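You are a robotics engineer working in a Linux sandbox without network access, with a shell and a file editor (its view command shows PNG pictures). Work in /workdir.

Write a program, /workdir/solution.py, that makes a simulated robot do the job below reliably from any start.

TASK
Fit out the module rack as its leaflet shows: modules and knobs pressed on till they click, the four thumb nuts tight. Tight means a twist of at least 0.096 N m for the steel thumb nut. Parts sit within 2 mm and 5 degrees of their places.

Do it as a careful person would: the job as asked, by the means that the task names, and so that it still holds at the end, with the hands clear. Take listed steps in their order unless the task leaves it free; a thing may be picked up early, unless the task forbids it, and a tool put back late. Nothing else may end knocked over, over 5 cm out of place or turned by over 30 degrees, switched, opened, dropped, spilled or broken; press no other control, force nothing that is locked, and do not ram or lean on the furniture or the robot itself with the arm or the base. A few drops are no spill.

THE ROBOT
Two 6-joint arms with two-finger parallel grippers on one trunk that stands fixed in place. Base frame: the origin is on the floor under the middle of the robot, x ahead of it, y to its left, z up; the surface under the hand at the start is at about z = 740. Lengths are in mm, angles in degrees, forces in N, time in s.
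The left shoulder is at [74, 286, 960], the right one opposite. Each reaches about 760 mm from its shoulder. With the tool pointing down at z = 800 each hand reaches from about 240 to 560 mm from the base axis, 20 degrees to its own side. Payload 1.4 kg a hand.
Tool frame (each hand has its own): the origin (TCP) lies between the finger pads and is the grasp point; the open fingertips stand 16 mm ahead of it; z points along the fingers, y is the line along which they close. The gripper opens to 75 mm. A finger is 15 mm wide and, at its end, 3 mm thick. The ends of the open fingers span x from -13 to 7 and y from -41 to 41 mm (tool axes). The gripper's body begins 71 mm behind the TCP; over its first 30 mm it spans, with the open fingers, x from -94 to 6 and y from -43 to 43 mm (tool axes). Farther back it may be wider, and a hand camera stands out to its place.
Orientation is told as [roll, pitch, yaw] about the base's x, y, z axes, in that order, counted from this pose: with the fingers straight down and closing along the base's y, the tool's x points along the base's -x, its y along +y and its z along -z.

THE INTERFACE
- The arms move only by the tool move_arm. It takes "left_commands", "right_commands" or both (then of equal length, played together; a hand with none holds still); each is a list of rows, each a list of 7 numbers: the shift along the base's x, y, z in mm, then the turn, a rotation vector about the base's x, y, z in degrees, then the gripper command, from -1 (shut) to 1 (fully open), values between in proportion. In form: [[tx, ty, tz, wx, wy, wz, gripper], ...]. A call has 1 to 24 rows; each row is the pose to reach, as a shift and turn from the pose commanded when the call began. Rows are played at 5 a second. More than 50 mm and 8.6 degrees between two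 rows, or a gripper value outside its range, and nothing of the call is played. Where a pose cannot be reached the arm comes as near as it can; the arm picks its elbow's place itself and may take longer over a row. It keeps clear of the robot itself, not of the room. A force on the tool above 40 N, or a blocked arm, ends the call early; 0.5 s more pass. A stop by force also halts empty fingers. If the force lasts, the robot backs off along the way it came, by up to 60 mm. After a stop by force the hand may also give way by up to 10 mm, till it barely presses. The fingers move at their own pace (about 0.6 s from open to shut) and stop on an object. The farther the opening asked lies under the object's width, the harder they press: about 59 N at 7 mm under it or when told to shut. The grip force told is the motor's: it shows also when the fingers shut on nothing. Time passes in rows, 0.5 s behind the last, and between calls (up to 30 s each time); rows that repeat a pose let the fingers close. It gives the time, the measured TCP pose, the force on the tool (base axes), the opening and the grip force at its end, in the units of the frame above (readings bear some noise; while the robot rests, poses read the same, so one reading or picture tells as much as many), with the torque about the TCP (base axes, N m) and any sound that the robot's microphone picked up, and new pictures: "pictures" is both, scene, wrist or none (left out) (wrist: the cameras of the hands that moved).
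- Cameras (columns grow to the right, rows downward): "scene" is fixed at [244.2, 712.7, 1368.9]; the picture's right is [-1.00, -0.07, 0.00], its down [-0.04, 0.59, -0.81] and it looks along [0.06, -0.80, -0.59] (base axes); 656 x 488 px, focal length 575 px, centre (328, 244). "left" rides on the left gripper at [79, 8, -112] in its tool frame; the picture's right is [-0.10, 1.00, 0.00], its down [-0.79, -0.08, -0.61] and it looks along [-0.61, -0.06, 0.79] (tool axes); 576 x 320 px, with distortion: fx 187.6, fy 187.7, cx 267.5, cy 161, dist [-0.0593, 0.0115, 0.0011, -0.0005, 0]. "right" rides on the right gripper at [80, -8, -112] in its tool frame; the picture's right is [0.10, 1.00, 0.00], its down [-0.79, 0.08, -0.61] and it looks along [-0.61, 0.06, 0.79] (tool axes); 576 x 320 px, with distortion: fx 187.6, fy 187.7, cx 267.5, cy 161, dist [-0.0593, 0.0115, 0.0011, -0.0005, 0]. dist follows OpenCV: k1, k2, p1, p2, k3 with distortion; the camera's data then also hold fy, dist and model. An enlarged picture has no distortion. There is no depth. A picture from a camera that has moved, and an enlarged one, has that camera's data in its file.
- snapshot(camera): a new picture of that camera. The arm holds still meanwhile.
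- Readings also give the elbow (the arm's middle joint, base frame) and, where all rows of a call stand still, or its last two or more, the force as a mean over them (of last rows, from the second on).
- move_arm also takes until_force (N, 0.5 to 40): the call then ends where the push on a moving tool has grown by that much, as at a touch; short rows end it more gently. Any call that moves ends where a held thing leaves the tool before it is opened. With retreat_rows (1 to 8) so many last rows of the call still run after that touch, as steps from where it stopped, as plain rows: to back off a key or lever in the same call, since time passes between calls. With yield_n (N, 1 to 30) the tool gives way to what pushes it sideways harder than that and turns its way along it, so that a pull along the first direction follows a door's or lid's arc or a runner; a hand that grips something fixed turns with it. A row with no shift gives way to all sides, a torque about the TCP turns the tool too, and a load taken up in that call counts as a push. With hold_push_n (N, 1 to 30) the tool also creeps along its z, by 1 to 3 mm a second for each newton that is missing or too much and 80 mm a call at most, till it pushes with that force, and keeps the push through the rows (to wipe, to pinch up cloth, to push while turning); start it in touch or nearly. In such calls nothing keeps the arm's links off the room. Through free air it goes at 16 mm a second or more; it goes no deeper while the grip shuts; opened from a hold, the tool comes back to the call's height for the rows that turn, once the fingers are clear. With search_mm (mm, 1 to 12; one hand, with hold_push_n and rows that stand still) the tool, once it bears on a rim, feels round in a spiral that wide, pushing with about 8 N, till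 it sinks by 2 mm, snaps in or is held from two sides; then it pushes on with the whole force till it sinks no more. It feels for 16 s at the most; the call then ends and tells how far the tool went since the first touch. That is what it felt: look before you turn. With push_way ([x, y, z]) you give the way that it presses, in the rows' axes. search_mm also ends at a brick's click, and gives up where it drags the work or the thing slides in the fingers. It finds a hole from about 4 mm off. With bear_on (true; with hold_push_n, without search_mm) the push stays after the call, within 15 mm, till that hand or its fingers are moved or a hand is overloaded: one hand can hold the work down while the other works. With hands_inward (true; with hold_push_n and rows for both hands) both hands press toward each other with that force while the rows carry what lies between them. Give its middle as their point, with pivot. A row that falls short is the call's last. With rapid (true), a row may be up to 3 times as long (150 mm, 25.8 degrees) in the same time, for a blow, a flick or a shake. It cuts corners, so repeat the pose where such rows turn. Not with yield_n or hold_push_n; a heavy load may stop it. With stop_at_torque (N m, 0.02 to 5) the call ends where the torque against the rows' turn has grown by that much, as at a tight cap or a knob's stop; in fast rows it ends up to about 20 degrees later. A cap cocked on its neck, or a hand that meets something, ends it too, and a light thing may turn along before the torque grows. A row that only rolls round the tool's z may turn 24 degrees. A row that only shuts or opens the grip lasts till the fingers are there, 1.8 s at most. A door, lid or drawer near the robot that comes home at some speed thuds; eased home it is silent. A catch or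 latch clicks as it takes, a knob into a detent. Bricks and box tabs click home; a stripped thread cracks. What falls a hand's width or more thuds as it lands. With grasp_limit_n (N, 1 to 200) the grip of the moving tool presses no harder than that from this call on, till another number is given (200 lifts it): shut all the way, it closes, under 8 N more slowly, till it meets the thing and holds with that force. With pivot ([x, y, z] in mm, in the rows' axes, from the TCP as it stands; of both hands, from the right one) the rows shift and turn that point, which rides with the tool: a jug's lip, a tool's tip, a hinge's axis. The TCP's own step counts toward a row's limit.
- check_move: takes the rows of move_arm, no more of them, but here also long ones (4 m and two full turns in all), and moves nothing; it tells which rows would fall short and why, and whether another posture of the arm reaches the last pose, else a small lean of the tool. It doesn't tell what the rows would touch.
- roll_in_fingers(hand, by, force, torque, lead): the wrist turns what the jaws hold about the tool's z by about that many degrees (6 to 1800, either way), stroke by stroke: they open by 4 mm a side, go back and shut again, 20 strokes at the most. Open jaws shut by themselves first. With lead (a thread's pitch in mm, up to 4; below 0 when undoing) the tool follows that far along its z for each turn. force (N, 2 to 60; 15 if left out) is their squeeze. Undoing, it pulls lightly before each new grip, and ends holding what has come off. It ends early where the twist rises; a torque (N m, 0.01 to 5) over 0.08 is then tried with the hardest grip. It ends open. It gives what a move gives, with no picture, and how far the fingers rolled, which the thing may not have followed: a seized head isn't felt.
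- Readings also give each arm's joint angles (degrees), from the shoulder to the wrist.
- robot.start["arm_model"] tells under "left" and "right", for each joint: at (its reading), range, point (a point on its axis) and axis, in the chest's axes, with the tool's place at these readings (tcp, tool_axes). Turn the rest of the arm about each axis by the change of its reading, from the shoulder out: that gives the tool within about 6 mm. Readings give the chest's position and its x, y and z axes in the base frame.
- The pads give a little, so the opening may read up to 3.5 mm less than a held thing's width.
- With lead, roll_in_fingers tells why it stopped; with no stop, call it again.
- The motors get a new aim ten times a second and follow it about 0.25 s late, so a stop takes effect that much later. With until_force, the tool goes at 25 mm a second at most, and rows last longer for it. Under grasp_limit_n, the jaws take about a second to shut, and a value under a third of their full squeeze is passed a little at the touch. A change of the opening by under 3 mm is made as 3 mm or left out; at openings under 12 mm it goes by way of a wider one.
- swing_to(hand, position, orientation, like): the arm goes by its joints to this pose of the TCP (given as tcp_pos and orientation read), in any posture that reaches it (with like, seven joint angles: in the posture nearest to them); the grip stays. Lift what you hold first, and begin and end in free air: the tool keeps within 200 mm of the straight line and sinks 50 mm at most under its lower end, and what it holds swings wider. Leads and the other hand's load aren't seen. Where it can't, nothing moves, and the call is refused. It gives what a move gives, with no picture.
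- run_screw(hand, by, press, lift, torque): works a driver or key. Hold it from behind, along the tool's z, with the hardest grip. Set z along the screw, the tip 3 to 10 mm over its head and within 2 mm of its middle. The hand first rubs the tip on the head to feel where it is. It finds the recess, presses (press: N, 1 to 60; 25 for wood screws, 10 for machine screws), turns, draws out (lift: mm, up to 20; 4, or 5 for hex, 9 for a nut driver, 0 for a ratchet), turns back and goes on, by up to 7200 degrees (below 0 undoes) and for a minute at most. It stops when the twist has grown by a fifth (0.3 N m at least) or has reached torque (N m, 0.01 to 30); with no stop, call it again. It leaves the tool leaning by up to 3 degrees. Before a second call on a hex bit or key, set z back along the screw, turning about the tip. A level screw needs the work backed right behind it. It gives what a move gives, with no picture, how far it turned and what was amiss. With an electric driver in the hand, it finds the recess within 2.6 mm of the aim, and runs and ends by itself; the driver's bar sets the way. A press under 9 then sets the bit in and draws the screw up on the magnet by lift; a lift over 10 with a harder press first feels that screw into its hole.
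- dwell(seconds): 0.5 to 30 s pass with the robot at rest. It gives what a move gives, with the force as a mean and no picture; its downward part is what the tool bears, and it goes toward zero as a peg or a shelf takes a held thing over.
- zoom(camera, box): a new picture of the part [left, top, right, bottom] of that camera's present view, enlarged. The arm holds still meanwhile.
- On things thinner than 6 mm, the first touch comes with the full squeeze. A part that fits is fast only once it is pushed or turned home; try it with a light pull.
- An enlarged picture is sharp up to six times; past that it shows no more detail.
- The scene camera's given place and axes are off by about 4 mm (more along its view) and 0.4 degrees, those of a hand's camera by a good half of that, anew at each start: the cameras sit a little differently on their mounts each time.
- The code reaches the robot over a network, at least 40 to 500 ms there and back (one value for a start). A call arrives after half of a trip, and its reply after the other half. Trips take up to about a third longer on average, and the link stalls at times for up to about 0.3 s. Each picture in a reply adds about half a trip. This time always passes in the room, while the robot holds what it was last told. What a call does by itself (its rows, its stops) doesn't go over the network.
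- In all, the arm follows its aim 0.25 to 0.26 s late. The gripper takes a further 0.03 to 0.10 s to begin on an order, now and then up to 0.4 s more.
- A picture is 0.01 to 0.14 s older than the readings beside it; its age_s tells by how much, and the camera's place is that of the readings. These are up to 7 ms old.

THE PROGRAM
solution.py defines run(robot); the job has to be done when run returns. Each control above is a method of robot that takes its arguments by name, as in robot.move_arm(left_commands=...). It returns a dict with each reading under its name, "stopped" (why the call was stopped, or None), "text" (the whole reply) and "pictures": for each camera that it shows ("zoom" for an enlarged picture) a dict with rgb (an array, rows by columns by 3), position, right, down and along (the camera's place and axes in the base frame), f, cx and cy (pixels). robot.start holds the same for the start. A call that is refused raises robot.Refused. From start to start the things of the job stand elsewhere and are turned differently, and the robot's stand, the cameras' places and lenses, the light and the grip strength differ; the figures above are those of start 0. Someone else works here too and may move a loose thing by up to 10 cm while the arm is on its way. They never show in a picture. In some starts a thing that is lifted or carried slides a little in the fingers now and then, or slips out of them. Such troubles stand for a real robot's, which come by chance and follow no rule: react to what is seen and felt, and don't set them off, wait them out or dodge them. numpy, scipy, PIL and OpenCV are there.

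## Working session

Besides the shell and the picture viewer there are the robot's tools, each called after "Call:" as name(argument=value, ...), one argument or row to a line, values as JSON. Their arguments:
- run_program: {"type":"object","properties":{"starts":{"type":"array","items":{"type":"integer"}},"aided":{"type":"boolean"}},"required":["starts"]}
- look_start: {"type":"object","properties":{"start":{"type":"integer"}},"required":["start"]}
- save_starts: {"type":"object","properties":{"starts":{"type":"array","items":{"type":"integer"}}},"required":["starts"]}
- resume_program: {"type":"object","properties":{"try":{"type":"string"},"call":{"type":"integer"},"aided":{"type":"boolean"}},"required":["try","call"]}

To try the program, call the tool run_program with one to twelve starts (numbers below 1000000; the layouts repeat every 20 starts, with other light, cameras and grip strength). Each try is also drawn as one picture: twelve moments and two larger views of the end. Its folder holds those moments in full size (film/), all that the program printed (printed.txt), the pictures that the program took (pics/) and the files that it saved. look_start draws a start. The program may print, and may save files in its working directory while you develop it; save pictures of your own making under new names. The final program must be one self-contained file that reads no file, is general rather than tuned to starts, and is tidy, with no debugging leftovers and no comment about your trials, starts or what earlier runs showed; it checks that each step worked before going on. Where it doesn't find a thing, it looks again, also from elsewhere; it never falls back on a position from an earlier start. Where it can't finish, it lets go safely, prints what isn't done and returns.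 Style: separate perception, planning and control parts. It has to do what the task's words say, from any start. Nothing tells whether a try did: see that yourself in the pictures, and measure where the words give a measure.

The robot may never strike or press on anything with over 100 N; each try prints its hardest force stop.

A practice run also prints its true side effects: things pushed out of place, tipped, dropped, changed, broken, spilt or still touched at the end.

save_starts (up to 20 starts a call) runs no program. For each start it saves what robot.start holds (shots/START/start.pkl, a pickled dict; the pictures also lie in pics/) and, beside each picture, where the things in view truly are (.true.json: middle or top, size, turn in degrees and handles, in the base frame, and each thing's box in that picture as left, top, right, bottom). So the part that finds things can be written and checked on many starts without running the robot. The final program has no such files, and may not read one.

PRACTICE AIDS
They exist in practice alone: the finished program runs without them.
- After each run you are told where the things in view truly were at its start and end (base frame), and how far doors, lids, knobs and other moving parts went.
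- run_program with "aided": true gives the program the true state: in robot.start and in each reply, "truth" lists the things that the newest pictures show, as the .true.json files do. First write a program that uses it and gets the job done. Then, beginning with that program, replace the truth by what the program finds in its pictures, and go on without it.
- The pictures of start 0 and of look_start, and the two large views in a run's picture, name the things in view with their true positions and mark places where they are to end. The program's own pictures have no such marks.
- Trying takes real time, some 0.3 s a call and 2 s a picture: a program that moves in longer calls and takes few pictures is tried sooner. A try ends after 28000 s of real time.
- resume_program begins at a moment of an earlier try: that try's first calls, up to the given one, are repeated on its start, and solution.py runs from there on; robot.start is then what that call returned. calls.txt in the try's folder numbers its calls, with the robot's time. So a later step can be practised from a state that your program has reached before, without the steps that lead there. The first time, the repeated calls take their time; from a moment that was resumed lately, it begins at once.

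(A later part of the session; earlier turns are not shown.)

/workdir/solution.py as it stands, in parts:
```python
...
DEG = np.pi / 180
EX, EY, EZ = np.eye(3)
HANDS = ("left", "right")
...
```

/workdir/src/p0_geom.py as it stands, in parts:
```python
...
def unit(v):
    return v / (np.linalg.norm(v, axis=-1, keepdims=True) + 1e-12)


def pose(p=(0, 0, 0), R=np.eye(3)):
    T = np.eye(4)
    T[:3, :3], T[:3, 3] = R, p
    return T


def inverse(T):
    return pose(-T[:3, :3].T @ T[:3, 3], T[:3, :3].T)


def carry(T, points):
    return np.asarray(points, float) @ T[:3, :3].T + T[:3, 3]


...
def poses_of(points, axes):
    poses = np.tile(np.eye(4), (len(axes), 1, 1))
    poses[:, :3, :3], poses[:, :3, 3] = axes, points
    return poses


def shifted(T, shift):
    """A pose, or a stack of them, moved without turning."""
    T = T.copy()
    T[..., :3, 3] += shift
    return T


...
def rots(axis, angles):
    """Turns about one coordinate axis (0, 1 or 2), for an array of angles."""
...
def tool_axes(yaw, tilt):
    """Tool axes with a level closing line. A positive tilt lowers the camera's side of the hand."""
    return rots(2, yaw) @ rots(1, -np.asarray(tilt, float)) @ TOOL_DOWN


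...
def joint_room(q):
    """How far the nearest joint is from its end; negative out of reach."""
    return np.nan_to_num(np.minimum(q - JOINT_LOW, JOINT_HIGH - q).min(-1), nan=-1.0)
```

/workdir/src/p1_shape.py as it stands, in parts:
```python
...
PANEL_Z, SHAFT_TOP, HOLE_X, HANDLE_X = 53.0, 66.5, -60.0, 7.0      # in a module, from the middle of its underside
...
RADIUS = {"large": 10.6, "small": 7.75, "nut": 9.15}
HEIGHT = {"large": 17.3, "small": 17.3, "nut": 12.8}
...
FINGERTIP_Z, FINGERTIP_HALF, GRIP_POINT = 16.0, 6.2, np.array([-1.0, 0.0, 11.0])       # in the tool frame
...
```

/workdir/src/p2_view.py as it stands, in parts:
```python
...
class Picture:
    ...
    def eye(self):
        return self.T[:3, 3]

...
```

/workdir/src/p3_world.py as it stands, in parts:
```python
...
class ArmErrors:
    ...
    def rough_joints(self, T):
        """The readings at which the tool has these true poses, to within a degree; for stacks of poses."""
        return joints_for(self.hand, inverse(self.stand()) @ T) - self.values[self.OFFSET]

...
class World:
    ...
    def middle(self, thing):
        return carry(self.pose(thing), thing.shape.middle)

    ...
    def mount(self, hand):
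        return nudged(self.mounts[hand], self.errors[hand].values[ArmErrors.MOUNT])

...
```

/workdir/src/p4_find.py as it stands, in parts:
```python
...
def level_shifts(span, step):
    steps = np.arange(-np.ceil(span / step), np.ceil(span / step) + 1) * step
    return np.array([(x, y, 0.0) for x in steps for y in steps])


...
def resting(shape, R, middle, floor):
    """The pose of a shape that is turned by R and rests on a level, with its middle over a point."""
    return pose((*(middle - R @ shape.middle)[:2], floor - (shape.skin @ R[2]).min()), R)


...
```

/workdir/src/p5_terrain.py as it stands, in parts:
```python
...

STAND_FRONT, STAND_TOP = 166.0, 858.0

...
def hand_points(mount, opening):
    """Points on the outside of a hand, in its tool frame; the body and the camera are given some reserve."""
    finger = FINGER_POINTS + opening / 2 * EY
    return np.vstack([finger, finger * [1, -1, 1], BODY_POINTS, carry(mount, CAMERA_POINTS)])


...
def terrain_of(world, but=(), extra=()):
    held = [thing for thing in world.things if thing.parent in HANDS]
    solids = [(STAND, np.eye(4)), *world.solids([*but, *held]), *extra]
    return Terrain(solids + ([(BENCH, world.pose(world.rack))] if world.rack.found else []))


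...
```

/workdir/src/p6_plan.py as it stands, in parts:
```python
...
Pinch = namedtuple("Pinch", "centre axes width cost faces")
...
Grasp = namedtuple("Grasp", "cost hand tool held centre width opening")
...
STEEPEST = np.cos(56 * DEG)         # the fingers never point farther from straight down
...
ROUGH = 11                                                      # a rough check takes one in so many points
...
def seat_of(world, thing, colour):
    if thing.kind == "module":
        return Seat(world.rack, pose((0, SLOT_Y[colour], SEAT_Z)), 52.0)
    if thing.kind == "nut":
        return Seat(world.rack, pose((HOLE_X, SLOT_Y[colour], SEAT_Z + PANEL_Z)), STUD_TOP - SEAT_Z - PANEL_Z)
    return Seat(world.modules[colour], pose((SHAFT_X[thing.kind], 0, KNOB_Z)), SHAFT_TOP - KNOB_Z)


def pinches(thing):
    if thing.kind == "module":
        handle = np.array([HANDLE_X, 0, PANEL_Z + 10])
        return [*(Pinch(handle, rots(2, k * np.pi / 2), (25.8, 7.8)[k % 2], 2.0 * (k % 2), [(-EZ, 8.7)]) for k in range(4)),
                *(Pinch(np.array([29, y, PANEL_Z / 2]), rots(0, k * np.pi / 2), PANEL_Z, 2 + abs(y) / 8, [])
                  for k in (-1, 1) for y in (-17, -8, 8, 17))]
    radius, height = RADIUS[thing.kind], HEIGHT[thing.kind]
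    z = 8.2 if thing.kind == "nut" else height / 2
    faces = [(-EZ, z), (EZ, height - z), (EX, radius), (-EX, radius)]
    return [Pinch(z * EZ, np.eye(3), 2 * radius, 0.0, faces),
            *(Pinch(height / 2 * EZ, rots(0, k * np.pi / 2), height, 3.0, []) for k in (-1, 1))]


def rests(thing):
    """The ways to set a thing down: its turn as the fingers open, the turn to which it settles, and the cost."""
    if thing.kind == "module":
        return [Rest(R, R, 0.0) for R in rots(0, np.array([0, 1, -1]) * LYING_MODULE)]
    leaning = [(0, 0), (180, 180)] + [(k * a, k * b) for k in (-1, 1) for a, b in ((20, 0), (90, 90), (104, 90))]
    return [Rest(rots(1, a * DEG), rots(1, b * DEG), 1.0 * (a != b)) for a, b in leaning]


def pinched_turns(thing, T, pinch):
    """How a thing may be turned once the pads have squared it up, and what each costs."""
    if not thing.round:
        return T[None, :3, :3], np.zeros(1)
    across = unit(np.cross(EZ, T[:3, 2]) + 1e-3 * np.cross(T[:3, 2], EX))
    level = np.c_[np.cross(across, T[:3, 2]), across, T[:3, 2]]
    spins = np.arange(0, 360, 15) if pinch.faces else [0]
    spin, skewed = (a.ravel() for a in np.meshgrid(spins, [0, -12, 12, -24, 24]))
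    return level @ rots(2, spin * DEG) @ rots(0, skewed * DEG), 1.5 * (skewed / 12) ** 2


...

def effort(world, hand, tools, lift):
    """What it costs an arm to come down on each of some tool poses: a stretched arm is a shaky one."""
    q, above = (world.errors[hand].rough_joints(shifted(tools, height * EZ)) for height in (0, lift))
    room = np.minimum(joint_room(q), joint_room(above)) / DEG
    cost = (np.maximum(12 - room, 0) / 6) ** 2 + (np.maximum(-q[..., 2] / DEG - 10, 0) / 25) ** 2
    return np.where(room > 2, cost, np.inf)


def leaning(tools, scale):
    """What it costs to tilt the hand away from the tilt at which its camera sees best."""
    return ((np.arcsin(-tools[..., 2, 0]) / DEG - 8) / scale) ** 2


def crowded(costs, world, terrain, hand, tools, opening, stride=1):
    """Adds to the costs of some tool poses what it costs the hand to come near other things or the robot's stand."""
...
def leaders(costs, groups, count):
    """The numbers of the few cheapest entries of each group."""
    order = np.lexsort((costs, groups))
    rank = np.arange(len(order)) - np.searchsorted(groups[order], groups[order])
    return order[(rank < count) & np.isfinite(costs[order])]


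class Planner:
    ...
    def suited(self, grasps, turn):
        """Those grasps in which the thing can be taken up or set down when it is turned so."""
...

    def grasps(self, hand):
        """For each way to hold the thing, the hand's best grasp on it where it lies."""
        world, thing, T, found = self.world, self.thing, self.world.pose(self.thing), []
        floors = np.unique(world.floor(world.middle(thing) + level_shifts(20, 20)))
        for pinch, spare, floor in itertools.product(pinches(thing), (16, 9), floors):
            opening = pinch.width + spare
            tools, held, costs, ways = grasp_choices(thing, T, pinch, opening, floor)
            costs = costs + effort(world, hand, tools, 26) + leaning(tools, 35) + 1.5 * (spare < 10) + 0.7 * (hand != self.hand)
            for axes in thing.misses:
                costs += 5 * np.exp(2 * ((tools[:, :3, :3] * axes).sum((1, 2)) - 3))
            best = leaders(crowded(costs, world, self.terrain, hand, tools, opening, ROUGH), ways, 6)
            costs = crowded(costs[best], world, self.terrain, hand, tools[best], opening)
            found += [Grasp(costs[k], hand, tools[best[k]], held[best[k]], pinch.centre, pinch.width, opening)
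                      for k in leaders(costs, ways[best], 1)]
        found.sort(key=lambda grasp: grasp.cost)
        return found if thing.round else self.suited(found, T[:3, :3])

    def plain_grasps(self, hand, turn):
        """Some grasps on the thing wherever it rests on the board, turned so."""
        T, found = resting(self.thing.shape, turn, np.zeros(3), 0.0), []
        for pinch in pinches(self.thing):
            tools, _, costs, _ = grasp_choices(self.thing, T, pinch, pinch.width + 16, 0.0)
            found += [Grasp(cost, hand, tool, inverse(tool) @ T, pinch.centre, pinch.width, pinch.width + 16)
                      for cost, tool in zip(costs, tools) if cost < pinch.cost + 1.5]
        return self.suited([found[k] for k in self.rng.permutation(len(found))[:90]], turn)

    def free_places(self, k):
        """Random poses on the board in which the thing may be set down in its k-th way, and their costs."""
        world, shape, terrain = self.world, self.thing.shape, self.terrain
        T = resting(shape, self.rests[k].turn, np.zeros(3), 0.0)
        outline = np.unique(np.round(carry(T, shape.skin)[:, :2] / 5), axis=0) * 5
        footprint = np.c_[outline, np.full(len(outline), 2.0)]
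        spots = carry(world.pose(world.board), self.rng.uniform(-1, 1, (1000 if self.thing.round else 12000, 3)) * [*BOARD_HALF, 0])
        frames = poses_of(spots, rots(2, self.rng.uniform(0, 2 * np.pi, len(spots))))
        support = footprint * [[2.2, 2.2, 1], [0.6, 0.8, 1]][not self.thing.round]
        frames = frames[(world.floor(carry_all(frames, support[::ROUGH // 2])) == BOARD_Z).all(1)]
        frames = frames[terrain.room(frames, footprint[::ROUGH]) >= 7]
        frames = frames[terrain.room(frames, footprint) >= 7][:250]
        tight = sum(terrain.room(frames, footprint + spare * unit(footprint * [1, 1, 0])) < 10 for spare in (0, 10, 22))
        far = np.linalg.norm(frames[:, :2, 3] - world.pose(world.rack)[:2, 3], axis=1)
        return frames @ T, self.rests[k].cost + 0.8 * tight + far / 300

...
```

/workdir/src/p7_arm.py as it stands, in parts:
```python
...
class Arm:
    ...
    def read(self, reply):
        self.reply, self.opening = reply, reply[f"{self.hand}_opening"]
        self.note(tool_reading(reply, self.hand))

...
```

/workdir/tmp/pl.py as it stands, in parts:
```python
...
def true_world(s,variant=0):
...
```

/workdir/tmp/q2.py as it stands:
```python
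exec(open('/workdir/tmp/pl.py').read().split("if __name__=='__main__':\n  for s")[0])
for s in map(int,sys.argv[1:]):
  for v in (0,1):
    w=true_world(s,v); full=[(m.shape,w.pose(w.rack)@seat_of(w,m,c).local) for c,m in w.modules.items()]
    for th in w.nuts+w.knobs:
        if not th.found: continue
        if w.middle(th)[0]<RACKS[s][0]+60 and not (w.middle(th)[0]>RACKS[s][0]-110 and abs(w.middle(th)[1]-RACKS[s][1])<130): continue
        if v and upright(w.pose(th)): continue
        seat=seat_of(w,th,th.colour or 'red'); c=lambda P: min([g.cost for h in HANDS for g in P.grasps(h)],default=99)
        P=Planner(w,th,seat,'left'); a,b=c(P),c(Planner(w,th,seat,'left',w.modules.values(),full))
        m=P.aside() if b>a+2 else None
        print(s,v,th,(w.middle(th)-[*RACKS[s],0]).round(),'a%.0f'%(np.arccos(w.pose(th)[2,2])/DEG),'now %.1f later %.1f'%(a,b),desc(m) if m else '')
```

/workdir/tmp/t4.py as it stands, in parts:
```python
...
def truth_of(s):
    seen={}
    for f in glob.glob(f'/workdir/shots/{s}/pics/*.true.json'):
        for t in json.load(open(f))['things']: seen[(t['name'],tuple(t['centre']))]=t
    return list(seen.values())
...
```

```bash
cd /workdir && export OPENBLAS_NUM_THREADS=1 && cat > tmp/q5.py <<'E'
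exec(open('/workdir/tmp/pl.py').read().split("if __name__=='__main__':\n  for s")[0])
cases={2:(116,-102),7:(127,30),12:(103,77),13:(116,-35),14:(132,-142),15:(131,-27),19:(96,66),0:(-241,297)}
hd,ti,ro=(a.ravel()*DEG for a in np.meshgrid(np.arange(-180,180,7.5),np.arange(-50,66,5),np.arange(-50,51,5)))
axes=tool_axes(hd,ti)@rots(0,ro)
for s,xy in cases.items():
    w=true_world(s); th=min([t for t in w.nuts+w.knobs if t.found],key=lambda t:np.linalg.norm(w.middle(t)[:2]-RACKS[s]-xy))
    print(s,th,w.middle(th),[ (t['tilt'],t['yaw']) for t in truth_of(s) if np.linalg.norm(t['centre']-w.middle(th))<2])
    for name,but,extra in (('empty',list(w.modules.values()),[]),('full',list(w.modules.values()),[(m.shape,w.pose(w.rack)@seat_of(w,m,c).local) for c,m in w.modules.items()])):
      ter=terrain_of(w,[th,*but],extra)
      for h in HANDS:
        tools=poses_of(w.middle(th)-axes@[-1,0,14],axes); q=w.errors[h].rough_joints(tools); jr=np.minimum(joint_room(q),joint_room(w.errors[h].rough_joints(shifted(tools,20*EZ))))/DEG
        ok=np.flatnonzero(jr>0); pts=hand_points(w.mount(h),2*RADIUS[th.kind]+9); pts=pts[pts[:,2]<6]
        room=ter.room(tools[ok],pts[::3]); good=ok[room>0]; room=room[room>0]
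        if len(good):
            roll=np.arcsin(axes[good,2,1])/DEG; best=np.argsort(np.abs(roll)-2*room-np.minimum(jr[good],10))[:4]
            print('   ',name,h,len(good),'min|roll| %.0f'%np.abs(roll).min(),' | '.join('hd%.0f t%.0f r%.0f room%.1f j%.0f'%(hd[good[b]]/DEG,ti[good[b]]/DEG,roll[b],room[b],jr[good[b]]) for b in best))
E
python3 tmp/q5.py
```

```text
2 thumb nut [577.  18. 749.] [(90, -90.0)]
    empty left 78 min|roll| 0 hd-22 t25 r0 room10.0 j15 | hd-15 t25 r0 room10.0 j13 | hd-15 t25 r-5 room10.0 j18 | hd-30 t25 r5 room10.0 j15
    empty right 284 min|roll| 0 hd90 t50 r0 room10.0 j11 | hd82 t50 r0 room10.0 j29 | hd75 t50 r0 room10.0 j39 | hd75 t40 r0 room10.0 j22
    full left 11 min|roll| 0 hd-82 t35 r0 room2.5 j9 | hd7 t20 r-9 room4.5 j8 | hd0 t20 r-9 room2.5 j5 | hd75 t-10 r-10 room2.5 j3
    full right 272 min|roll| 0 hd90 t50 r0 room10.0 j11 | hd75 t40 r0 room10.0 j22 | hd68 t45 r0 room10.0 j40 | hd75 t50 r0 room10.0 j39
7 blue large knob [638.  50. 751.] [(90, 95.0)]
    empty left 40 min|roll| 4 hd-38 t35 r-4 room4.5 j6 | hd-30 t35 r-4 room2.5 j13 | hd-30 t35 r-8 room4.5 j8 | hd-38 t40 r-11 room4.5 j10
    full left 26 min|roll| 8 hd-30 t35 r-8 room4.5 j8 | hd-22 t35 r-12 room4.5 j12 | hd-22 t35 r-16 room7.0 j6 | hd-30 t40 r-15 room4.5 j15
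12 thumb nut [614.  47. 756.] [(0, -123.0)]
    empty left 75 min|roll| 4 hd90 t-40 r-4 room1.0 j7 | hd7 t25 r-14 room2.5 j16 | hd22 t10 r-29 room10.0 j12 | hd15 t20 r-19 room4.5 j12
    full left 75 min|roll| 4 hd90 t-40 r-4 room1.0 j7 | hd7 t25 r-14 room2.5 j16 | hd22 t10 r-29 room10.0 j12 | hd15 t20 r-19 room4.5 j12
13 thumb nut [627. -15. 749.] [(90, 89.0)]
    empty right 7 min|roll| 24 hd7 t30 r26 room2.5 j9 | hd15 t35 r24 room1.0 j14 | hd15 t35 r28 room2.5 j9 | hd7 t30 r30 room2.5 j8
    full right 5 min|roll| 26 hd7 t30 r26 room2.5 j9 | hd7 t30 r30 room2.5 j8 | hd7 t30 r34 room4.5 j5 | hd0 t25 r36 room2.5 j7
14 thumb nut [643. -72. 746.] [(180, 41.0)]
    empty right 656 min|roll| 0 hd22 t45 r0 room10.0 j45 | hd30 t45 r0 room10.0 j44 | hd30 t40 r0 room10.0 j34 | hd45 t35 r0 room10.0 j12
    full right 651 min|roll| 0 hd22 t45 r0 room10.0 j45 | hd30 t45 r0 room10.0 j44 | hd45 t35 r0 room10.0 j12 | hd38 t35 r0 room10.0 j17
15 thumb nut [592.  -7. 746.] [(180, -136.0)]
    empty left 46 min|roll| 0 hd-82 t45 r0 room4.5 j10 | hd-90 t50 r3 room4.5 j21 | hd-90 t45 r4 room4.5 j13 | hd-98 t50 r6 room4.5 j22
    empty right 85 min|roll| 0 hd45 t30 r4 room10.0 j7 | hd30 t30 r9 room10.0 j15 | hd38 t30 r4 room7.0 j14 | hd82 t45 r0 room4.5 j14
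    full left 21 min|roll| 0 hd-82 t45 r0 room4.5 j10 | hd-90 t50 r3 room4.5 j21 | hd-90 t45 r4 room4.5 j13 | hd-98 t50 r6 room4.5 j22
    full right 48 min|roll| 0 hd30 t30 r9 room10.0 j15 | hd82 t45 r0 room4.5 j14 | hd38 t30 r9 room10.0 j7 | hd30 t30 r13 room10.0 j11
19 thumb nut [557. -14. 756.] [(0, 3.0)]
    empty left 52 min|roll| 19 hd7 t10 r-25 room7.0 j9 | hd0 t15 r-19 room4.5 j7 | hd7 t5 r-35 room10.0 j13 | hd0 t15 r-24 room4.5 j16
    empty right 16 min|roll| 14 hd0 t10 r25 room10.0 j6 | hd0 t15 r14 room2.5 j11 | hd0 t15 r19 room4.5 j19 | hd7 t15 r19 room4.5 j9
    full left 52 min|roll| 19 hd7 t10 r-25 room7.0 j9 | hd0 t15 r-19 room4.5 j7 | hd7 t5 r-35 room10.0 j13 | hd0 t15 r-24 room4.5 j16
    full right 8 min|roll| 14 hd0 t15 r14 room2.5 j11 | hd0 t15 r19 room4.5 j19 | hd7 t15 r19 room4.5 j9 | hd-7 t10 r20 room4.5 j9
0 green small knob [170. 267. 748.] [(90, 85.0)]
    empty left 2 min|roll| 0 hd0 t-30 r0 room2.5 j38 | hd0 t-25 r0 room2.5 j33
    full left 2 min|roll| 0 hd0 t-30 r0 room2.5 j38 | hd0 t-25 r0 room2.5 j33
```

```bash
cd /workdir && export OPENBLAS_NUM_THREADS=1 && python3 - <<'E'
p='src/p6_plan.py'; s=open(p).read()
a=s.index('def pinches'); b=s.index('def rests')
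s=s[:a]+'''def pinches(thing):
    if thing.kind == "module":
        handle = np.array([HANDLE_X, 0, PANEL_Z + 10])
        return [*(Pinch(handle, rots(2, k * np.pi / 2), (25.8, 7.8)[k % 2], 2.0 * (k % 2), [(-EZ, 8.7)]) for k in range(4)),
                *(Pinch(np.array([29, y, PANEL_Z / 2]), rots(0, k * np.pi / 2), PANEL_Z, 2 + abs(y) / 8, [])
                  for k in (-1, 1) for y in (-17, -8, 8, 17))]
    radius, height = RADIUS[thing.kind], HEIGHT[thing.kind]
    middle, off = (8.2, 2.5) if thing.kind == "nut" else (height / 2, 4.2)
    return [*(Pinch(z * EZ, np.eye(3), 2 * radius, cost, [(-EZ, z), (EZ, height - z), (EX, radius), (-EX, radius)])
              for z, cost in ((middle, 0.0), (middle - off, 2.0), (middle + off, 2.0))),
            *(Pinch(height / 2 * EZ, rots(0, k * np.pi / 2), height, 3.0, []) for k in (-1, 1))]


'''+s[b:]
a=s.index('def pinched_turns'); b=s.index('def effort')
s=s[:a]+'''def pinched_turns(thing, T, pinch, step):
    """How a thing may be turned once the pads have squared it up, and by how much they turn it."""
    if not thing.round:
        return T[None, :3, :3], np.zeros(1)
    across = unit(np.cross(EZ, T[:3, 2]) + 1e-3 * np.cross(T[:3, 2], EX))
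    level = np.c_[np.cross(across, T[:3, 2]), across, T[:3, 2]]
    spins = np.arange(0, 360, step) if pinch.faces else [0]
    spin, askew = (a.ravel() * DEG for a in np.meshgrid(spins, np.arange(-30, 31, step)))
    return level @ rots(2, spin) @ rots(0, askew), np.abs(askew)


def grasp_choices(thing, T, pinch, spare, floor, step=15):
    """Tool poses that pinch a thing which rests at T, its poses in the tool, the costs, and a number for each way to hold it."""
    turns, askew = pinched_turns(thing, T, pinch, step)
    grips = pinch.axes @ tool_axes(0.0, np.arange(0, 360, step / 2) * DEG)
    axes = turns[:, None] @ grips
    i, j = np.nonzero((axes[..., 2, 2] < -STEEPEST) & (np.abs(axes[..., 2, 1]) < 0.62) & (askew[:, None] * 11 < spare - 5))
    axes, grips, centre = axes[i, j], grips[j], carry(T, pinch.centre)
    overshoot = np.full(len(axes), 11.0)           # how far the fingertips reach past the centre
    for normal, distance in [(-axes[:, 2], centre[2] - floor + 0.5), *((n @ grips, d) for n, d in pinch.faces)]:
        free = distance - 1.2 - np.abs(normal[:, :2]) @ [FINGERTIP_HALF, pinch.width / 2 + 2.5]
        overshoot = np.where(normal[:, 2] > STEEPEST, np.minimum(overshoot, free / np.maximum(normal[:, 2], 0.1)), overshoot)
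    pads = np.c_[np.full(len(axes), GRIP_POINT[0]), 0 * overshoot, FINGERTIP_Z - overshoot]
    tools = poses_of(centre - np.einsum("nij,nj->ni", axes, pads), axes)
    held = poses_of(pads - pinch.centre @ grips, grips.transpose(0, 2, 1))
    costs = pinch.cost + (askew[i] / (12 * DEG)) ** 2 + 16 * axes[:, 2, 1] ** 2 + 0.6 * np.maximum(4 - overshoot, 0) ** 1.5
    return tools, held, np.where(overshoot > 0, costs, np.inf), j


'''+s[b:]
a=s.index('    def grasps(self'); b=s.index('    def free_places')
s=s[:a]+'''    def grasps(self, hand):
        """For each way to hold the thing, the hand's best grasp on it where it lies."""
        found = self.search_grasps(hand, 15)
        if self.thing.round and (not found or found[0].cost > 6):
            found = self.search_grasps(hand, 7.5)
        return found if self.thing.round else self.suited(found, self.world.pose(self.thing)[:3, :3])

    def search_grasps(self, hand, step):
        world, thing, found = self.world, self.thing, []
        floors = np.unique(world.floor(world.middle(thing) + level_shifts(20, 20)))
        for pinch, spare, floor in itertools.product(pinches(thing), (16, 9), floors):
            tools, held, costs, ways = grasp_choices(thing, world.pose(thing), pinch, spare, floor, step)
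            costs = costs + effort(world, hand, tools, 26) + leaning(tools, 35) + 1.5 * (spare < 10) + 0.7 * (hand != self.hand)
            for axes in thing.misses:
                costs += 5 * np.exp(2 * ((tools[:, :3, :3] * axes).sum((1, 2)) - 3))
            opening = pinch.width + spare
            landed = shifted(tools, np.abs(tools[:, 2, 1:2]) * spare / 2 * EZ)      # a low fingertip may touch the floor
            best = leaders(costs, ways, 8 if found and found[0].cost < 1.5 else len(costs))
            best = best[leaders(crowded(costs[best], world, self.terrain, hand, landed[best], opening, ROUGH), ways[best], 90 / step)]
            costs = crowded(costs[best], world, self.terrain, hand, landed[best], opening)
            found += [Grasp(costs[k], hand, tools[best[k]], held[best[k]], pinch.centre, pinch.width, opening)
                      for k in leaders(costs, ways[best], 1)]
            found.sort(key=lambda grasp: grasp.cost)
        return found

    def plain_grasps(self, hand, turn):
        """Some grasps on the thing wherever it rests on the board, turned so."""
        T, found = resting(self.thing.shape, turn, np.zeros(3), 0.0), []
        for pinch in pinches(self.thing)[:1 if self.thing.round else None]:
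            tools, _, costs, _ = grasp_choices(self.thing, T, pinch, 16, 0.0)
            found += [Grasp(cost, hand, tool, inverse(tool) @ T, pinch.centre, pinch.width, pinch.width + 16)
                      for cost, tool in zip(costs, tools) if cost < pinch.cost + 1.0]
        return self.suited([found[k] for k in self.rng.permutation(len(found))[:90]], turn)

'''+s[b:]
open(p,'w').write(s)
p='src/p5_terrain.py'; s=open(p).read(); s=s.replace("166.0, 858.0","163.0, 858.0"); open(p,'w').write(s)
p='tmp/q2.py'; s=open(p).read(); s=s.replace("for v in (0,1)","for v in (0,)").replace("if w.middle(th)[0]<RACKS[s][0]+60 and not (w.middle(th)[0]>RACKS[s][0]-110 and abs(w.middle(th)[1]-RACKS[s][1])<130): continue","if w.middle(th)[0]<RACKS[s][0]+60 and w.middle(th)[0]>200: continue").replace("if b>a+2","if b>5"); open(p,'w').write(s)
E
(time python3 tmp/q2.py 0 2 4 6 7 11 12 > tmp/o1.txt 2>&1 & python3 tmp/q2.py 13 14 15 16 18 19 > tmp/o2.txt 2>&1; wait); cat tmp/o1.txt tmp/o2.txt
```

```text
0 0 green small knob [-241.  297.  748.] a90 now 99.0 later 99.0 
2 0 thumb nut [ 116. -102.  749.] a90 now 6.2 later 7.3 l12(t24 r-15 w18+16>t23 @356,-10a90)
2 0 green small knob [ 94. 231. 758.] a0 now 0.2 later 0.2 
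4 0 thumb nut [  86. -124.  756.] a0 now 99.0 later 2.9 
6 0 thumb nut [104. -92. 756.] a0 now 3.2 later 3.2 
6 0 green small knob [ 98. 288. 758.] a0 now 0.2 later 0.2 
7 0 blue large knob [127.  30. 751.] a90 now 11.1 later 15.4 l17(t24 r-23 w21+16>t26 @433,172a90)
11 0 thumb nut [100. 106. 756.] a0 now 7.4 later 3.2 
12 0 thumb nut [103.  77. 756.] a0 now 8.2 later 8.2 l10(t25 r-15 w18+16>t26 @376,-72a0)
13 0 thumb nut [116. -35. 749.] a90 now 99.0 later 99.0 
14 0 thumb nut [ 132. -142.  746.] a180 now 18.3 later 5.5 r28(t25 r15 w18+9>t26 @394,15a180)
15 0 thumb nut [131. -27. 746.] a180 now 9.3 later 9.9 l19(t45 r-0 w18+9>t-31 @342,-55a104)
15 0 red large knob [ 99. -86. 758.] a0 now 5.0 later 5.0 r7(t14 r15 w21+16>t15 @357,-147a0)
16 0 thumb nut [103.  -3. 756.] a0 now 4.6 later 4.2 
18 0 thumb nut [103.  62. 756.] a0 now 6.1 later 6.1 l8(t22 r-7 w18+16>t22 @440,280a0)
19 0 thumb nut [ 96.  66. 756.] a0 now 9.9 later 9.9 r11(t14 r15 w18+16>t15 @340,-61a0)
real	0m14.238s
user	0m12.493s
sys	0m1.448s
```

```bash
cd /workdir
cat tmp/e4.py; echo ------; cat tmp/e2.py; grep -v -e '  see' -e '\] go' runs/019_start1/trace.txt | cut -c1-200 | head -70
```

```text
GRIP_POINT=np.array([-1,0,11.])
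def run(robot):
    rec=[]
    try:
        spy,world,arms,scout=setup(robot,('left',)); arm=arms['left']; rng=np.random.default_rng(0)
        m=world.modules['blue']; close_find(scout,arm,[m],truth_place(robot,world,'blue module')*[1,1,0]+750*EZ,35)
        pick(scout,arm,m,pose((HANDLE_X,0,66+6),tool_axes(0,22*DEG)),26,14)
        seat=lambda: world.pose(world.rack)@pose((0,SLOT_Y['blue'],SEAT_Z))
        goal=bring(scout,arm,m,seat,58,2); rel=lambda: twist_to(seat(),world.pose(m))*D6
        for h in (46,30,14,6): go(arm,goal(h),pace=5)
        for f in (10,17,23,26,30):
            press(arm,goal(0),seat()[:3,3]+50*EZ,f)
            if 'heard' in arm.reply: break
        press(arm,goal(0),seat()[:3,3],0); log('REL',rel(),status(arm))
        arm.open_to(40); hold(arm); world.put(m,pose((0,SLOT_Y['blue'],SEAT_Z)),spread(.5,.3),world.rack)
        go(arm,shifted(arm.pose,50*EZ)); scout.look_at(arm,m,2); log('REL',rel())
        ts=[np.array(t['centre']) for t in robot.start['truth'] if 'nut' in t['name']]; place=min(ts,key=lambda c:np.linalg.norm(c-[358,-25,750]))
        n=close_find(scout,arm,world.nuts[:1],place,20)
        R=tool_axes(-40*DEG,20*DEG)
        G=inverse(world.pose(n))@pose(world.pose(n)[:3,3]+8*EZ-R@GRIP_POINT,R); pick(scout,arm,n,G,18.3,14)
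        R0=world.pose(n)[:3,:3]; spin=rots(2,np.arctan2(R0[1,0],R0[0,0])+45*DEG)
        seatn=lambda: world.pose(world.rack)@pose((HOLE_X,SLOT_Y['blue'],STUD_TOP),spin)
        goal=bring(scout,arm,n,seatn,8,4); reln=lambda: twist_to(seatn(),world.pose(n))*D6
        a,b=peck(arm,goal,np.array([0,3.]),7,7,reln); level=b[2]; log('level',b)
        for i in range(40):
            off=rng.uniform(-.5,.5,2); a,b=peck(arm,goal,off,7,7,reln); log('peck',a,b)
            if b[2]<level-2.2: break
        centre=seatn()[:3,3]+[b[0],b[1],0]
        T0=goal(-8)
        def spun(T,a): return pose(centre)@pose(R=rots(2,a))@pose(-centre)@T
        def play(Ts):
            aims=arm.leads([arm.errors.joints(T) for T in Ts]) if 0 else [arm.errors.joints(T)+arm.slack for T in Ts]
            arm.send(aims+aims[-1:])
        def lag():
            J=jacobian(arm.hand,arm.q); return np.linalg.solve(J.T,STIFF*(arm.aim-arm.slack-arm.q))*[1,1,1,1e-3,1e-3,1e-3]
        play([spun(T0,-a*DEG) for a in np.arange(6,121,6)]); log('first',reln(),lag(),status(arm))
        play([shifted(spun(T0,-120*DEG),h*EZ) for h in (4,8,12,15)]); log('pull',reln(),lag(),status(arm))
        play([shifted(spun(T0,-120*DEG),h*EZ) for h in (10,6,4)])
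        arm.open_to(30); hold(arm); world.put(n,pose((HOLE_X,SLOT_Y['blue'],STUD_TOP-3.5)),spread((.3,.3,1.5),.3),world.rack)
        def at(h):
            R=tool_axes(h*DEG,20*DEG); return pose(np.r_[centre[:2],world.pose(n)[2,3]+8.5]-R@GRIP_POINT,R)
        limits=iter([8]*2+[12,16,20,25,30,40,59,59]); limit=8; tight=False
        for s in range(34):
            now=np.arctan2(-arm.pose[1,0],-arm.pose[0,0])/DEG
            arm.follow([arm.errors.joints(at(h)) for h in np.linspace(now,35,22)[1:]])
            e=twist_to(at(35),arm.pose)*D6
            if np.linalg.norm(e[:3])>2.5: arm.follow(arm.line_to(at(35)),share=.5)
            e2=twist_to(at(35),arm.pose)*D6
            world.loosen(n,spread((0,0,.5),0)); sc=scout.look_at(arm,n,5)
            if tight: limit=next(limits,None)
            if limit is None: break
            arm.open_to(0); arm.send([arm.aim]*6,grasp_limit_n=limit); g=arm.reply['left_grip_force']; op=arm.opening
            ms=[]; ex=[]
            for part in np.split(np.linspace(35,-115,22)[1:],3):
                play([at(h) for h in part]); ms.append((arm.reply['left_moment'][2],lag()[5])); ex+=list(extras(arm.reply).items())
            log('stroke',s,limit,'z %.1f'%(n.local[2,3]-65),sc,e[:3],e2[:3],g,op,arm.opening,' '.join('%.2f/%.2f'%x for x in ms),ex)
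            if np.mean([abs(x[0]) for x in ms[1:]])>.1 or n.local[2,3]-65<.2: tight=True
            arm.open_to(30); arm.send([arm.aim]*3,grasp_limit_n=200)
        go(arm,shifted(arm.pose,40*EZ)); scout.look_at(arm,n,4)
    except Exception: log(traceback.format_exc())
    finally: SPY[0].save()
------

def run(robot):
    rec=[]
    try:
        spy,world,arms,scout=setup(robot,('left',)); arm=arms['left']; rng=np.random.default_rng(0)
        m=world.modules['blue']; close_find(scout,arm,[m],truth_place(robot,world,'blue module')*[1,1,0]+750*EZ,35)
        pick(scout,arm,m,pose((HANDLE_X,0,66+6),tool_axes(0,22*DEG)),26,14)
        seat=lambda: world.pose(world.rack)@pose((0,SLOT_Y['blue'],SEAT_Z))
        goal=bring(scout,arm,m,seat,58,2); rel=lambda: twist_to(seat(),world.pose(m))*D6
        for h in (46,30,14,6): go(arm,goal(h),pace=5)
        for f in (6,10,14,17,20,23,26,30):
            press(arm,goal(0),seat()[:3,3]+50*EZ,f); log('REL',f,rel(),status(arm))
            if 'heard' in arm.reply: break
        press(arm,goal(0),seat()[:3,3],0); log('REL',rel(),status(arm))
        arm.open_to(40); hold(arm); world.put(m,pose((0,SLOT_Y['blue'],SEAT_Z)),spread(.5,.3),world.rack)
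        go(arm,shifted(arm.pose,50*EZ)); scout.look_at(arm,m,2); log('REL',rel())
        k=close_find(scout,arm,[t for t in world.knobs if t.colour=='blue'],truth_place(robot,world,'large blue knob'),20)
        G=inverse(world.pose(k))@pose(world.pose(k)[:3,3]+18*EZ,tool_axes(-85*DEG,20*DEG))
        pick(scout,arm,k,G,21,14)
        R0=world.pose(k)[:3,:3]; spin=rots(2,np.arctan2(R0[1,0],R0[0,0])+55*DEG)
        seatk=lambda: world.pose(m)@pose((SHAFT_X['large'],0,SHAFT_TOP),spin)
        goal=bring(scout,arm,k,seatk,8,4); relk=lambda: twist_to(seatk(),world.pose(k))*D6
        for i in range(50):
            off=rng.uniform(-1.3,1.3,2); a,b=peck(arm,goal,off,7,6,relk); rec.append(('knob',off,a,b))
            if i>40 and b[2]<-3: break
        for f in (3,6,9,12,15,18,22,26,30):
            press(arm,goal(-11),seatk()[:3,3],f); log('REL',f,relk(),status(arm))
            if 'heard' in arm.reply: break
        press(arm,goal(-11),seatk()[:3,3],0); log('REL',relk(),status(arm))
        arm.open_to(36); hold(arm); world.hand_over(k,m); world.loosen(k,spread(1,1))
        go(arm,shifted(arm.pose,40*EZ)); scout.look_at(arm,k,4); log('REL',relk())
        ts=[np.array(t['centre']) for t in robot.start['truth'] if 'nut' in t['name']]; place=min(ts,key=lambda c:np.linalg.norm(c-[260,-30,750]))
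        n=close_find(scout,arm,world.nuts[:1],place,20)
        G=inverse(world.pose(n))@pose(world.pose(n)[:3,3]+18.5*EZ,tool_axes(-40*DEG,0)); pick(scout,arm,n,G,18.3,14)
        R0=world.pose(n)[:3,:3]; spin=rots(2,np.arctan2(R0[1,0],R0[0,0]))
        seatn=lambda: world.pose(world.rack)@pose((HOLE_X,SLOT_Y['blue'],STUD_TOP),spin)
        goal=bring(scout,arm,n,seatn,8,4); reln=lambda: twist_to(seatn(),world.pose(n))*D6
        for i in range(40):
            off=rng.uniform(-1.3,1.3,2)*(i<30); a,b=peck(arm,goal,off,7,6,reln); rec.append(('nut',off,a,b))
            if a[2]<1 or i>30 and np.linalg.norm(b[:2])<.6: break
        log('REL',a,b,status(arm)); scout.look_at(arm,n,5)
        for i in range(3):
            t=arm.reply['clock']; r=spy.roll_in_fingers(hand='left',by=720,force=15,torque=0.15,lead=0.8); arm.read(r); log('roll',r['clock']-t,reln(),status(arm))
            arm.zoom(np.array([0,-.1]),5)
    except Exception: log(traceback.format_exc())
    finally: SPY[0].save(); pickle.dump(rec,open('rec.pkl','wb'))
[16] verdict blue module 0.79 0.44 [474.  192.4 749.7]
[23] hold F[-1.3  0.6  2. ] M[-0.1  0.   0. ] op 25.5 
[25] inhand [ 0.3 -0.  -0.2 -0.1  0.1 -0.5]
[38] REL [ 0.3  0.5  4.9  0.2  0.  -0.2] F[-5.2  3.  -0.7] M[-0.2 -0.3  0.1] op 25.2 
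[39] hold F[-3.2  1.3  0.3] M[0.  0.1 0. ] op 40.3 
[41] REL [ 0.2 -0.   0.8 -0.   0.  -0.1]
[45] verdict thumb nut 0.71 0.07 [364.1 -23.5 750.1]
[56] hold F[-8.8 -0.3 14.9] M[ 0.1 -0.9  0.1] op 17.4 
[58] inhand [ 0.4  0.5 -0.5 -0.6  1.2  0.1]
[66] level [1.8 3.3 1.  0.1 0.1 0.2]
[68] peck [0.2 1.2 6.4 0.2 0.1 0.2] [ 1.  -1.7  1.4 -0.5 -0.3 -0.2]
[70] peck [ 1.4 -1.7  9.2 -0.3 -0.2  0.1] [ 1.8 -0.8  1.1 -0.  -0.6 -0.3]
[72] peck [-0.8  2.3  4.8  0.1  0.4 -0.1] [ 1.3  0.2  1.2  0.  -0.9 -0. ]
[74] peck [-2.9  0.8  5.8 -0.1  0.2  0.1] [ 2.9 -0.5  1.5  0.  -0.9 -0.4]
[76] peck [ 3.2 -1.3 10.  -0.  -0.3 -0.1] [ 1.5 -2.   1.  -0.3 -0.6 -0.2]
[78] peck [-0.7  0.9  3.1  0.1  0.1 -0. ] [ 0.1 -1.1  1.3  0.4 -0.5 -0.1]
[80] peck [-1.3 -1.1 10.3  0.2 -0.1 -0.2] [ 1.  -0.8  0.9 -0.2 -0.1 -0.4]
[82] peck [ 2.2 -0.7  7.  -0.1 -0.1  0.1] [ 2.7 -1.6  1.4 -0.1 -0.5  0.2]
[84] peck [ 0.3  1.9  8.2 -0.2 -0.  -0. ] [ 0.3 -0.4  1.   0.1 -0.5  0.1]
[86] peck [ 1.9 -2.5  8.6 -0.  -0.2 -0.1] [ 0.9 -1.6  0.8 -0.2 -0.5 -0.5]
[88] peck [-1.4  0.2  5.9  0.1  0.3  0.5] [ 1.2  1.5  1.  -0.3 -0.2 -0.2]
[90] peck [1.4 3.  6.1 0.2 0.1 0.3] [ 3.3 -0.4  1.4 -0.6 -0.7  0.3]
[92] peck [ 1.4  2.1  6.1  0.1 -0.3 -0.1] [ 0.2 -0.7  1.4 -0.4 -0.3  0.1]
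[94] peck [0.3 1.1 7.4 0.1 0.1 0.1] [ 0.9 -0.9  1.2 -0.  -0.3 -0.2]
[96] peck [-1.3  0.2  5.7 -0.2  0.3  0.2] [ 1.7 -1.2  1.2  0.2 -0.3 -0.5]
[98] peck [ 1.8 -1.3  9.3 -0.4 -0.2 -0. ] [ 1.8 -1.3  0.9  0.1 -1.   0. ]
[100] peck [-1.7  0.2  3.1  0.2  0.1 -0.1] [ 1.4 -1.4  1.3 -0.2 -0.3 -0.4]
[102] peck [ 0.4  0.6  8.2  0.1 -0.1  0.2] [ 1.7 -1.9  1.3 -0.2 -0.3 -0.4]
[104] peck [ 0.8 -0.5  7.2  0.3  0.2  0.1] [ 0.7 -2.2  1.1 -0.7 -0.4 -1. ]
[106] peck [ 1.4  1.   9.1 -0.3 -0.3 -0.2] [ 0.3 -2.8  1.4 -0.1 -0.5 -0.3]
[108] peck [-2.6 -1.4  5.9  0.1  0.6 -0.3] [ 0.6 -1.8  1.9 -0.2 -0.5  0.1]
[110] peck [-0.4  2.2  4.2  0.2  0.  -0.2] [ 1.  -4.6  2.1 -0.8 -0.8  0.1]
[112] peck [ 0.  -4.1 10.4 -0.5 -0.4  0. ] [ 1.5 -0.4  1.7 -0.4 -0.3 -0.2]
[114] peck [-1.   1.5  5.1  0.3  0.1  0.4] [ 1.5 -0.6  1.8 -0.2 -0.2 -0.3]
[116] peck [-0.9  1.7  5.8  0.2  0.2 -0.1] [ 1.8 -0.1  1.9 -0.2 -0.5  0.1]
[118] peck [ 1.6 -2.6  8.4 -0.5 -0.1 -0.1] [ 3.1 -0.8  1.9 -0.1 -0.6  0.2]
[120] peck [-0.4  0.4  8.3  0.1  0.1 -0.3] [ 1.   0.4  1.7 -0.1 -0.5  0.3]
[122] peck [ 1.  -0.6  7.7  0.1 -0.2  0.2] [ 3.3  0.1  1.6 -0.5 -0.6  0. ]
[124] peck [-1.2  3.8  5.5  0.2  0.2  0.2] [ 1.8  0.5  1.5  0.1 -0.9  0.3]
[126] peck [ 3.6 -3.7 10.4 -0.6 -0.5 -0.1] [ 0.4 -2.   1.4  0.2 -1.   0.1]
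[128] peck [-1.6  1.6  4.4  0.4  0.2 -0.1] [-0.4 -0.4 -2.1 -0.2 -0.3  0.1]
[129] first [   0.    -0.5   -2.8    1.4    0.3 -119.4] [ 6.2 -1.8 -1.3  0.4  1.5 -0.6] F[-5.7  3.6  0.6] M[-0.  -0.1  0. ] op 17.4 
[130] pull [  -0.9    0.3   -2.     1.3    0.5 -119.6] [15.8 -6.7  6.6  2.1  4.1 -1.4] F[-6.1  3.8 -5. ] M[-0.1 -0.2  0. ] op 17.4 
[132] hold F[-2.7  2.  -0.1] M[ 0.  -0.1  0. ] op 30.3 
[139] stroke 0 8 z 5.3 0.69 [-0.2 -0.6  3. ] [-0.7 -0.2  0.7] 10.10 18.10 18.10 0.05/-0.29 0.05/-0.36 0.07/-0.35 []
[147] stroke 1 8 z 5.0 0.66 [ 1.7 -2.7 -0.7] [ 0.5 -1.2 -0.4] 5.80 18.10 18.10 0.10/-0.21 0.10/-0.39 0.05/-0.70 []
[155] stroke 2 8 z 4.7 0.60 [ 0.6  1.1 -2.4] [-1.5  0.9 -5. ] 11.00 18.10 18.10 0.05/-0.19 0.04/-0.10 0.07/-0.09 []
[162] stroke 3 8 z 4.4 0.67 [ 0.7 -0.5  2.2] [ 0.7 -0.5  2.2] 11.00 18.10 18.10 0.05/-0.17 0.05/-0.29 0.05/-0.68 []
[169] stroke 4 8 z 4.1 0.66 [ 0.3 -1.  -0.3] [ 0.3 -1.  -0.3] 6.50 18.10 18.10 0.07/-0.21 0.09/-0.16 0.08/-0.45 []
[177] stroke 5 8 z 3.7 0.64 [1.9 2.  0.7] [-2.1 -3.3 -0.8] 11.30 18.10 18.10 0.06/-0.11 0.03/-0.38 0.07/-0.69 []
[185] stroke 6 8 z 3.4 0.64 [1.4 2.1 1.3] [ 1.5 -1.5 -0.3] 5.50 18.10 18.10 0.08/-0.08 0.06/-0.50 0.08/-0.73 []
[193] stroke 7 8 z 3.1 0.66 [-2.4  2.3  0.2] [ 0.1  0.3 -0.2] 10.40 18.10 18.10 0.06/-0.19 0.04/-0.30 0.07/-0.33 []
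[200] stroke 8 8 z 2.7 0.63 [0.8 0.7 0.2] [0.8 0.7 0.2] 5.70 18.10 18.10 0.05/-0.16 0.07/-0.27 0.05/-0.45 []
[207] stroke 9 8 z 2.4 0.60 [ 1.2  1.3 -0.3] [ 1.2  1.3 -0.3] 4.90 18.10 18.10 0.10/-0.21 0.07/-0.14 0.04/-0.50 []
[214] stroke 10 8 z 2.1 0.64 [ 0.1  0.6 -0.1] [ 0.1  0.6 -0.1] 4.80 18.10 18.10 0.06/-0.16 0.06/-0.35 0.06/-0.21 []
[221] stroke 11 8 z 1.7 0.64 [ 2.   0.5 -0.2] [ 2.   0.5 -0.2] 5.20 18.10 18.10 0.04/-0.11 0.07/-0.27 0.07/-0.73 []
[228] stroke 12 8 z 1.4 0.60 [-0.6  0.6  0.3] [-0.6  0.6  0.3] 10.80 18.10 18.10 0.08/-0.11 0.07/-0.33 0.06/-0.87 []
[235] stroke 13 8 z 1.1 0.62 [0.7 1.1 0.6] [0.7 1.1 0.6] 5.30 18.10 18.50 0.08/-0.14 0.08/-0.38 0.07/-0.59 []
[242] stroke 14 8 z 0.9 0.54 [ 1.1  1.6 -0.7] [ 1.1  1.6 -0.7] 5.60 18.50 18.50 0.13/-0.31 0.05/-0.28 0.12/-0.74 []
[249] stroke 15 8 z 0.9 0.61 [-0.1  0.4 -0.4] [-0.1  0.4 -0.4] 6.10 18.50 18.50 0.12/-0.16 0.04/-0.22 0.07/-0.34 []
[257] stroke 16 8 z 0.9 0.63 [2.1 1.3 0.7] [-1.9 -2.   0.2] 10.20 18.50 18.50 0.14/-0.28 0.08/-0.42 0.09/-0.84 []
[264] stroke 17 8 z 0.9 0.61 [-0.6  0.3 -0.9] [-0.6  0.3 -0.9] 7.40 18.90 18.50 0.16/-0.22 0.05/-0.37 0.10/-0.74 []
[271] stroke 18 8 z 0.9 0.59 [1.1 0.4 0.3] [1.1 0.4 0.3] 9.10 18.50 18.50 0.16/-0.26 0.08/-0.22 0.12/-0.22 []
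[278] stroke 19 8 z 0.8 0.59 [0.7 1.9 0.6] [0.7 1.9 0.6] 6.10 18.50 18.50 0.08/-0.23 0.09/-0.36 0.08/-0.37 []
[285] stroke 20 8 z 0.8 0.59 [ 0.6  1.2 -0.1] [ 0.6  1.2 -0.1] 9.50 18.50 18.50 0.15/-0.23 0.10/-0.53 0.10/-0.26 []
[292] stroke 21 8 z 0.9 0.62 [0.6 0.3 0. ] [0.6 0.3 0. ] 5.70 18.50 18.50 0.07/-0.13 0.11/-0.46 0.07/-1.02 []
[299] stroke 22 8 z 0.9 0.65 [0.8 0.9 0.6] [0.8 0.9 0.6] 9.00 18.50 18.50 0.11/-0.31 0.06/-0.35 0.06/-0.52 []
[306] stroke 23 8 z 0.9 0.58 [ 1.6  0.8 -1.3] [ 1.6  0.8 -1.3] 6.50 18.50 18.90 0.05/-0.18 0.06/-0.43 0.14/-0.44 []
[313] stroke 24 8 z 0.9 0.65 [-0.3  1.2  0.5] [-0.3  1.2  0.5] 8.90 18.50 18.50 0.10/-0.27 0.03/-0.40 0.13/-0.54 []
[320] stroke 25 8 z 0.9 0.64 [-0.2  0.2  0.5] [-0.2  0.2  0.5] 6.10 18.50 18.50 0.16/-0.20 0.05/-0.44 0.08/-0.59 []
```

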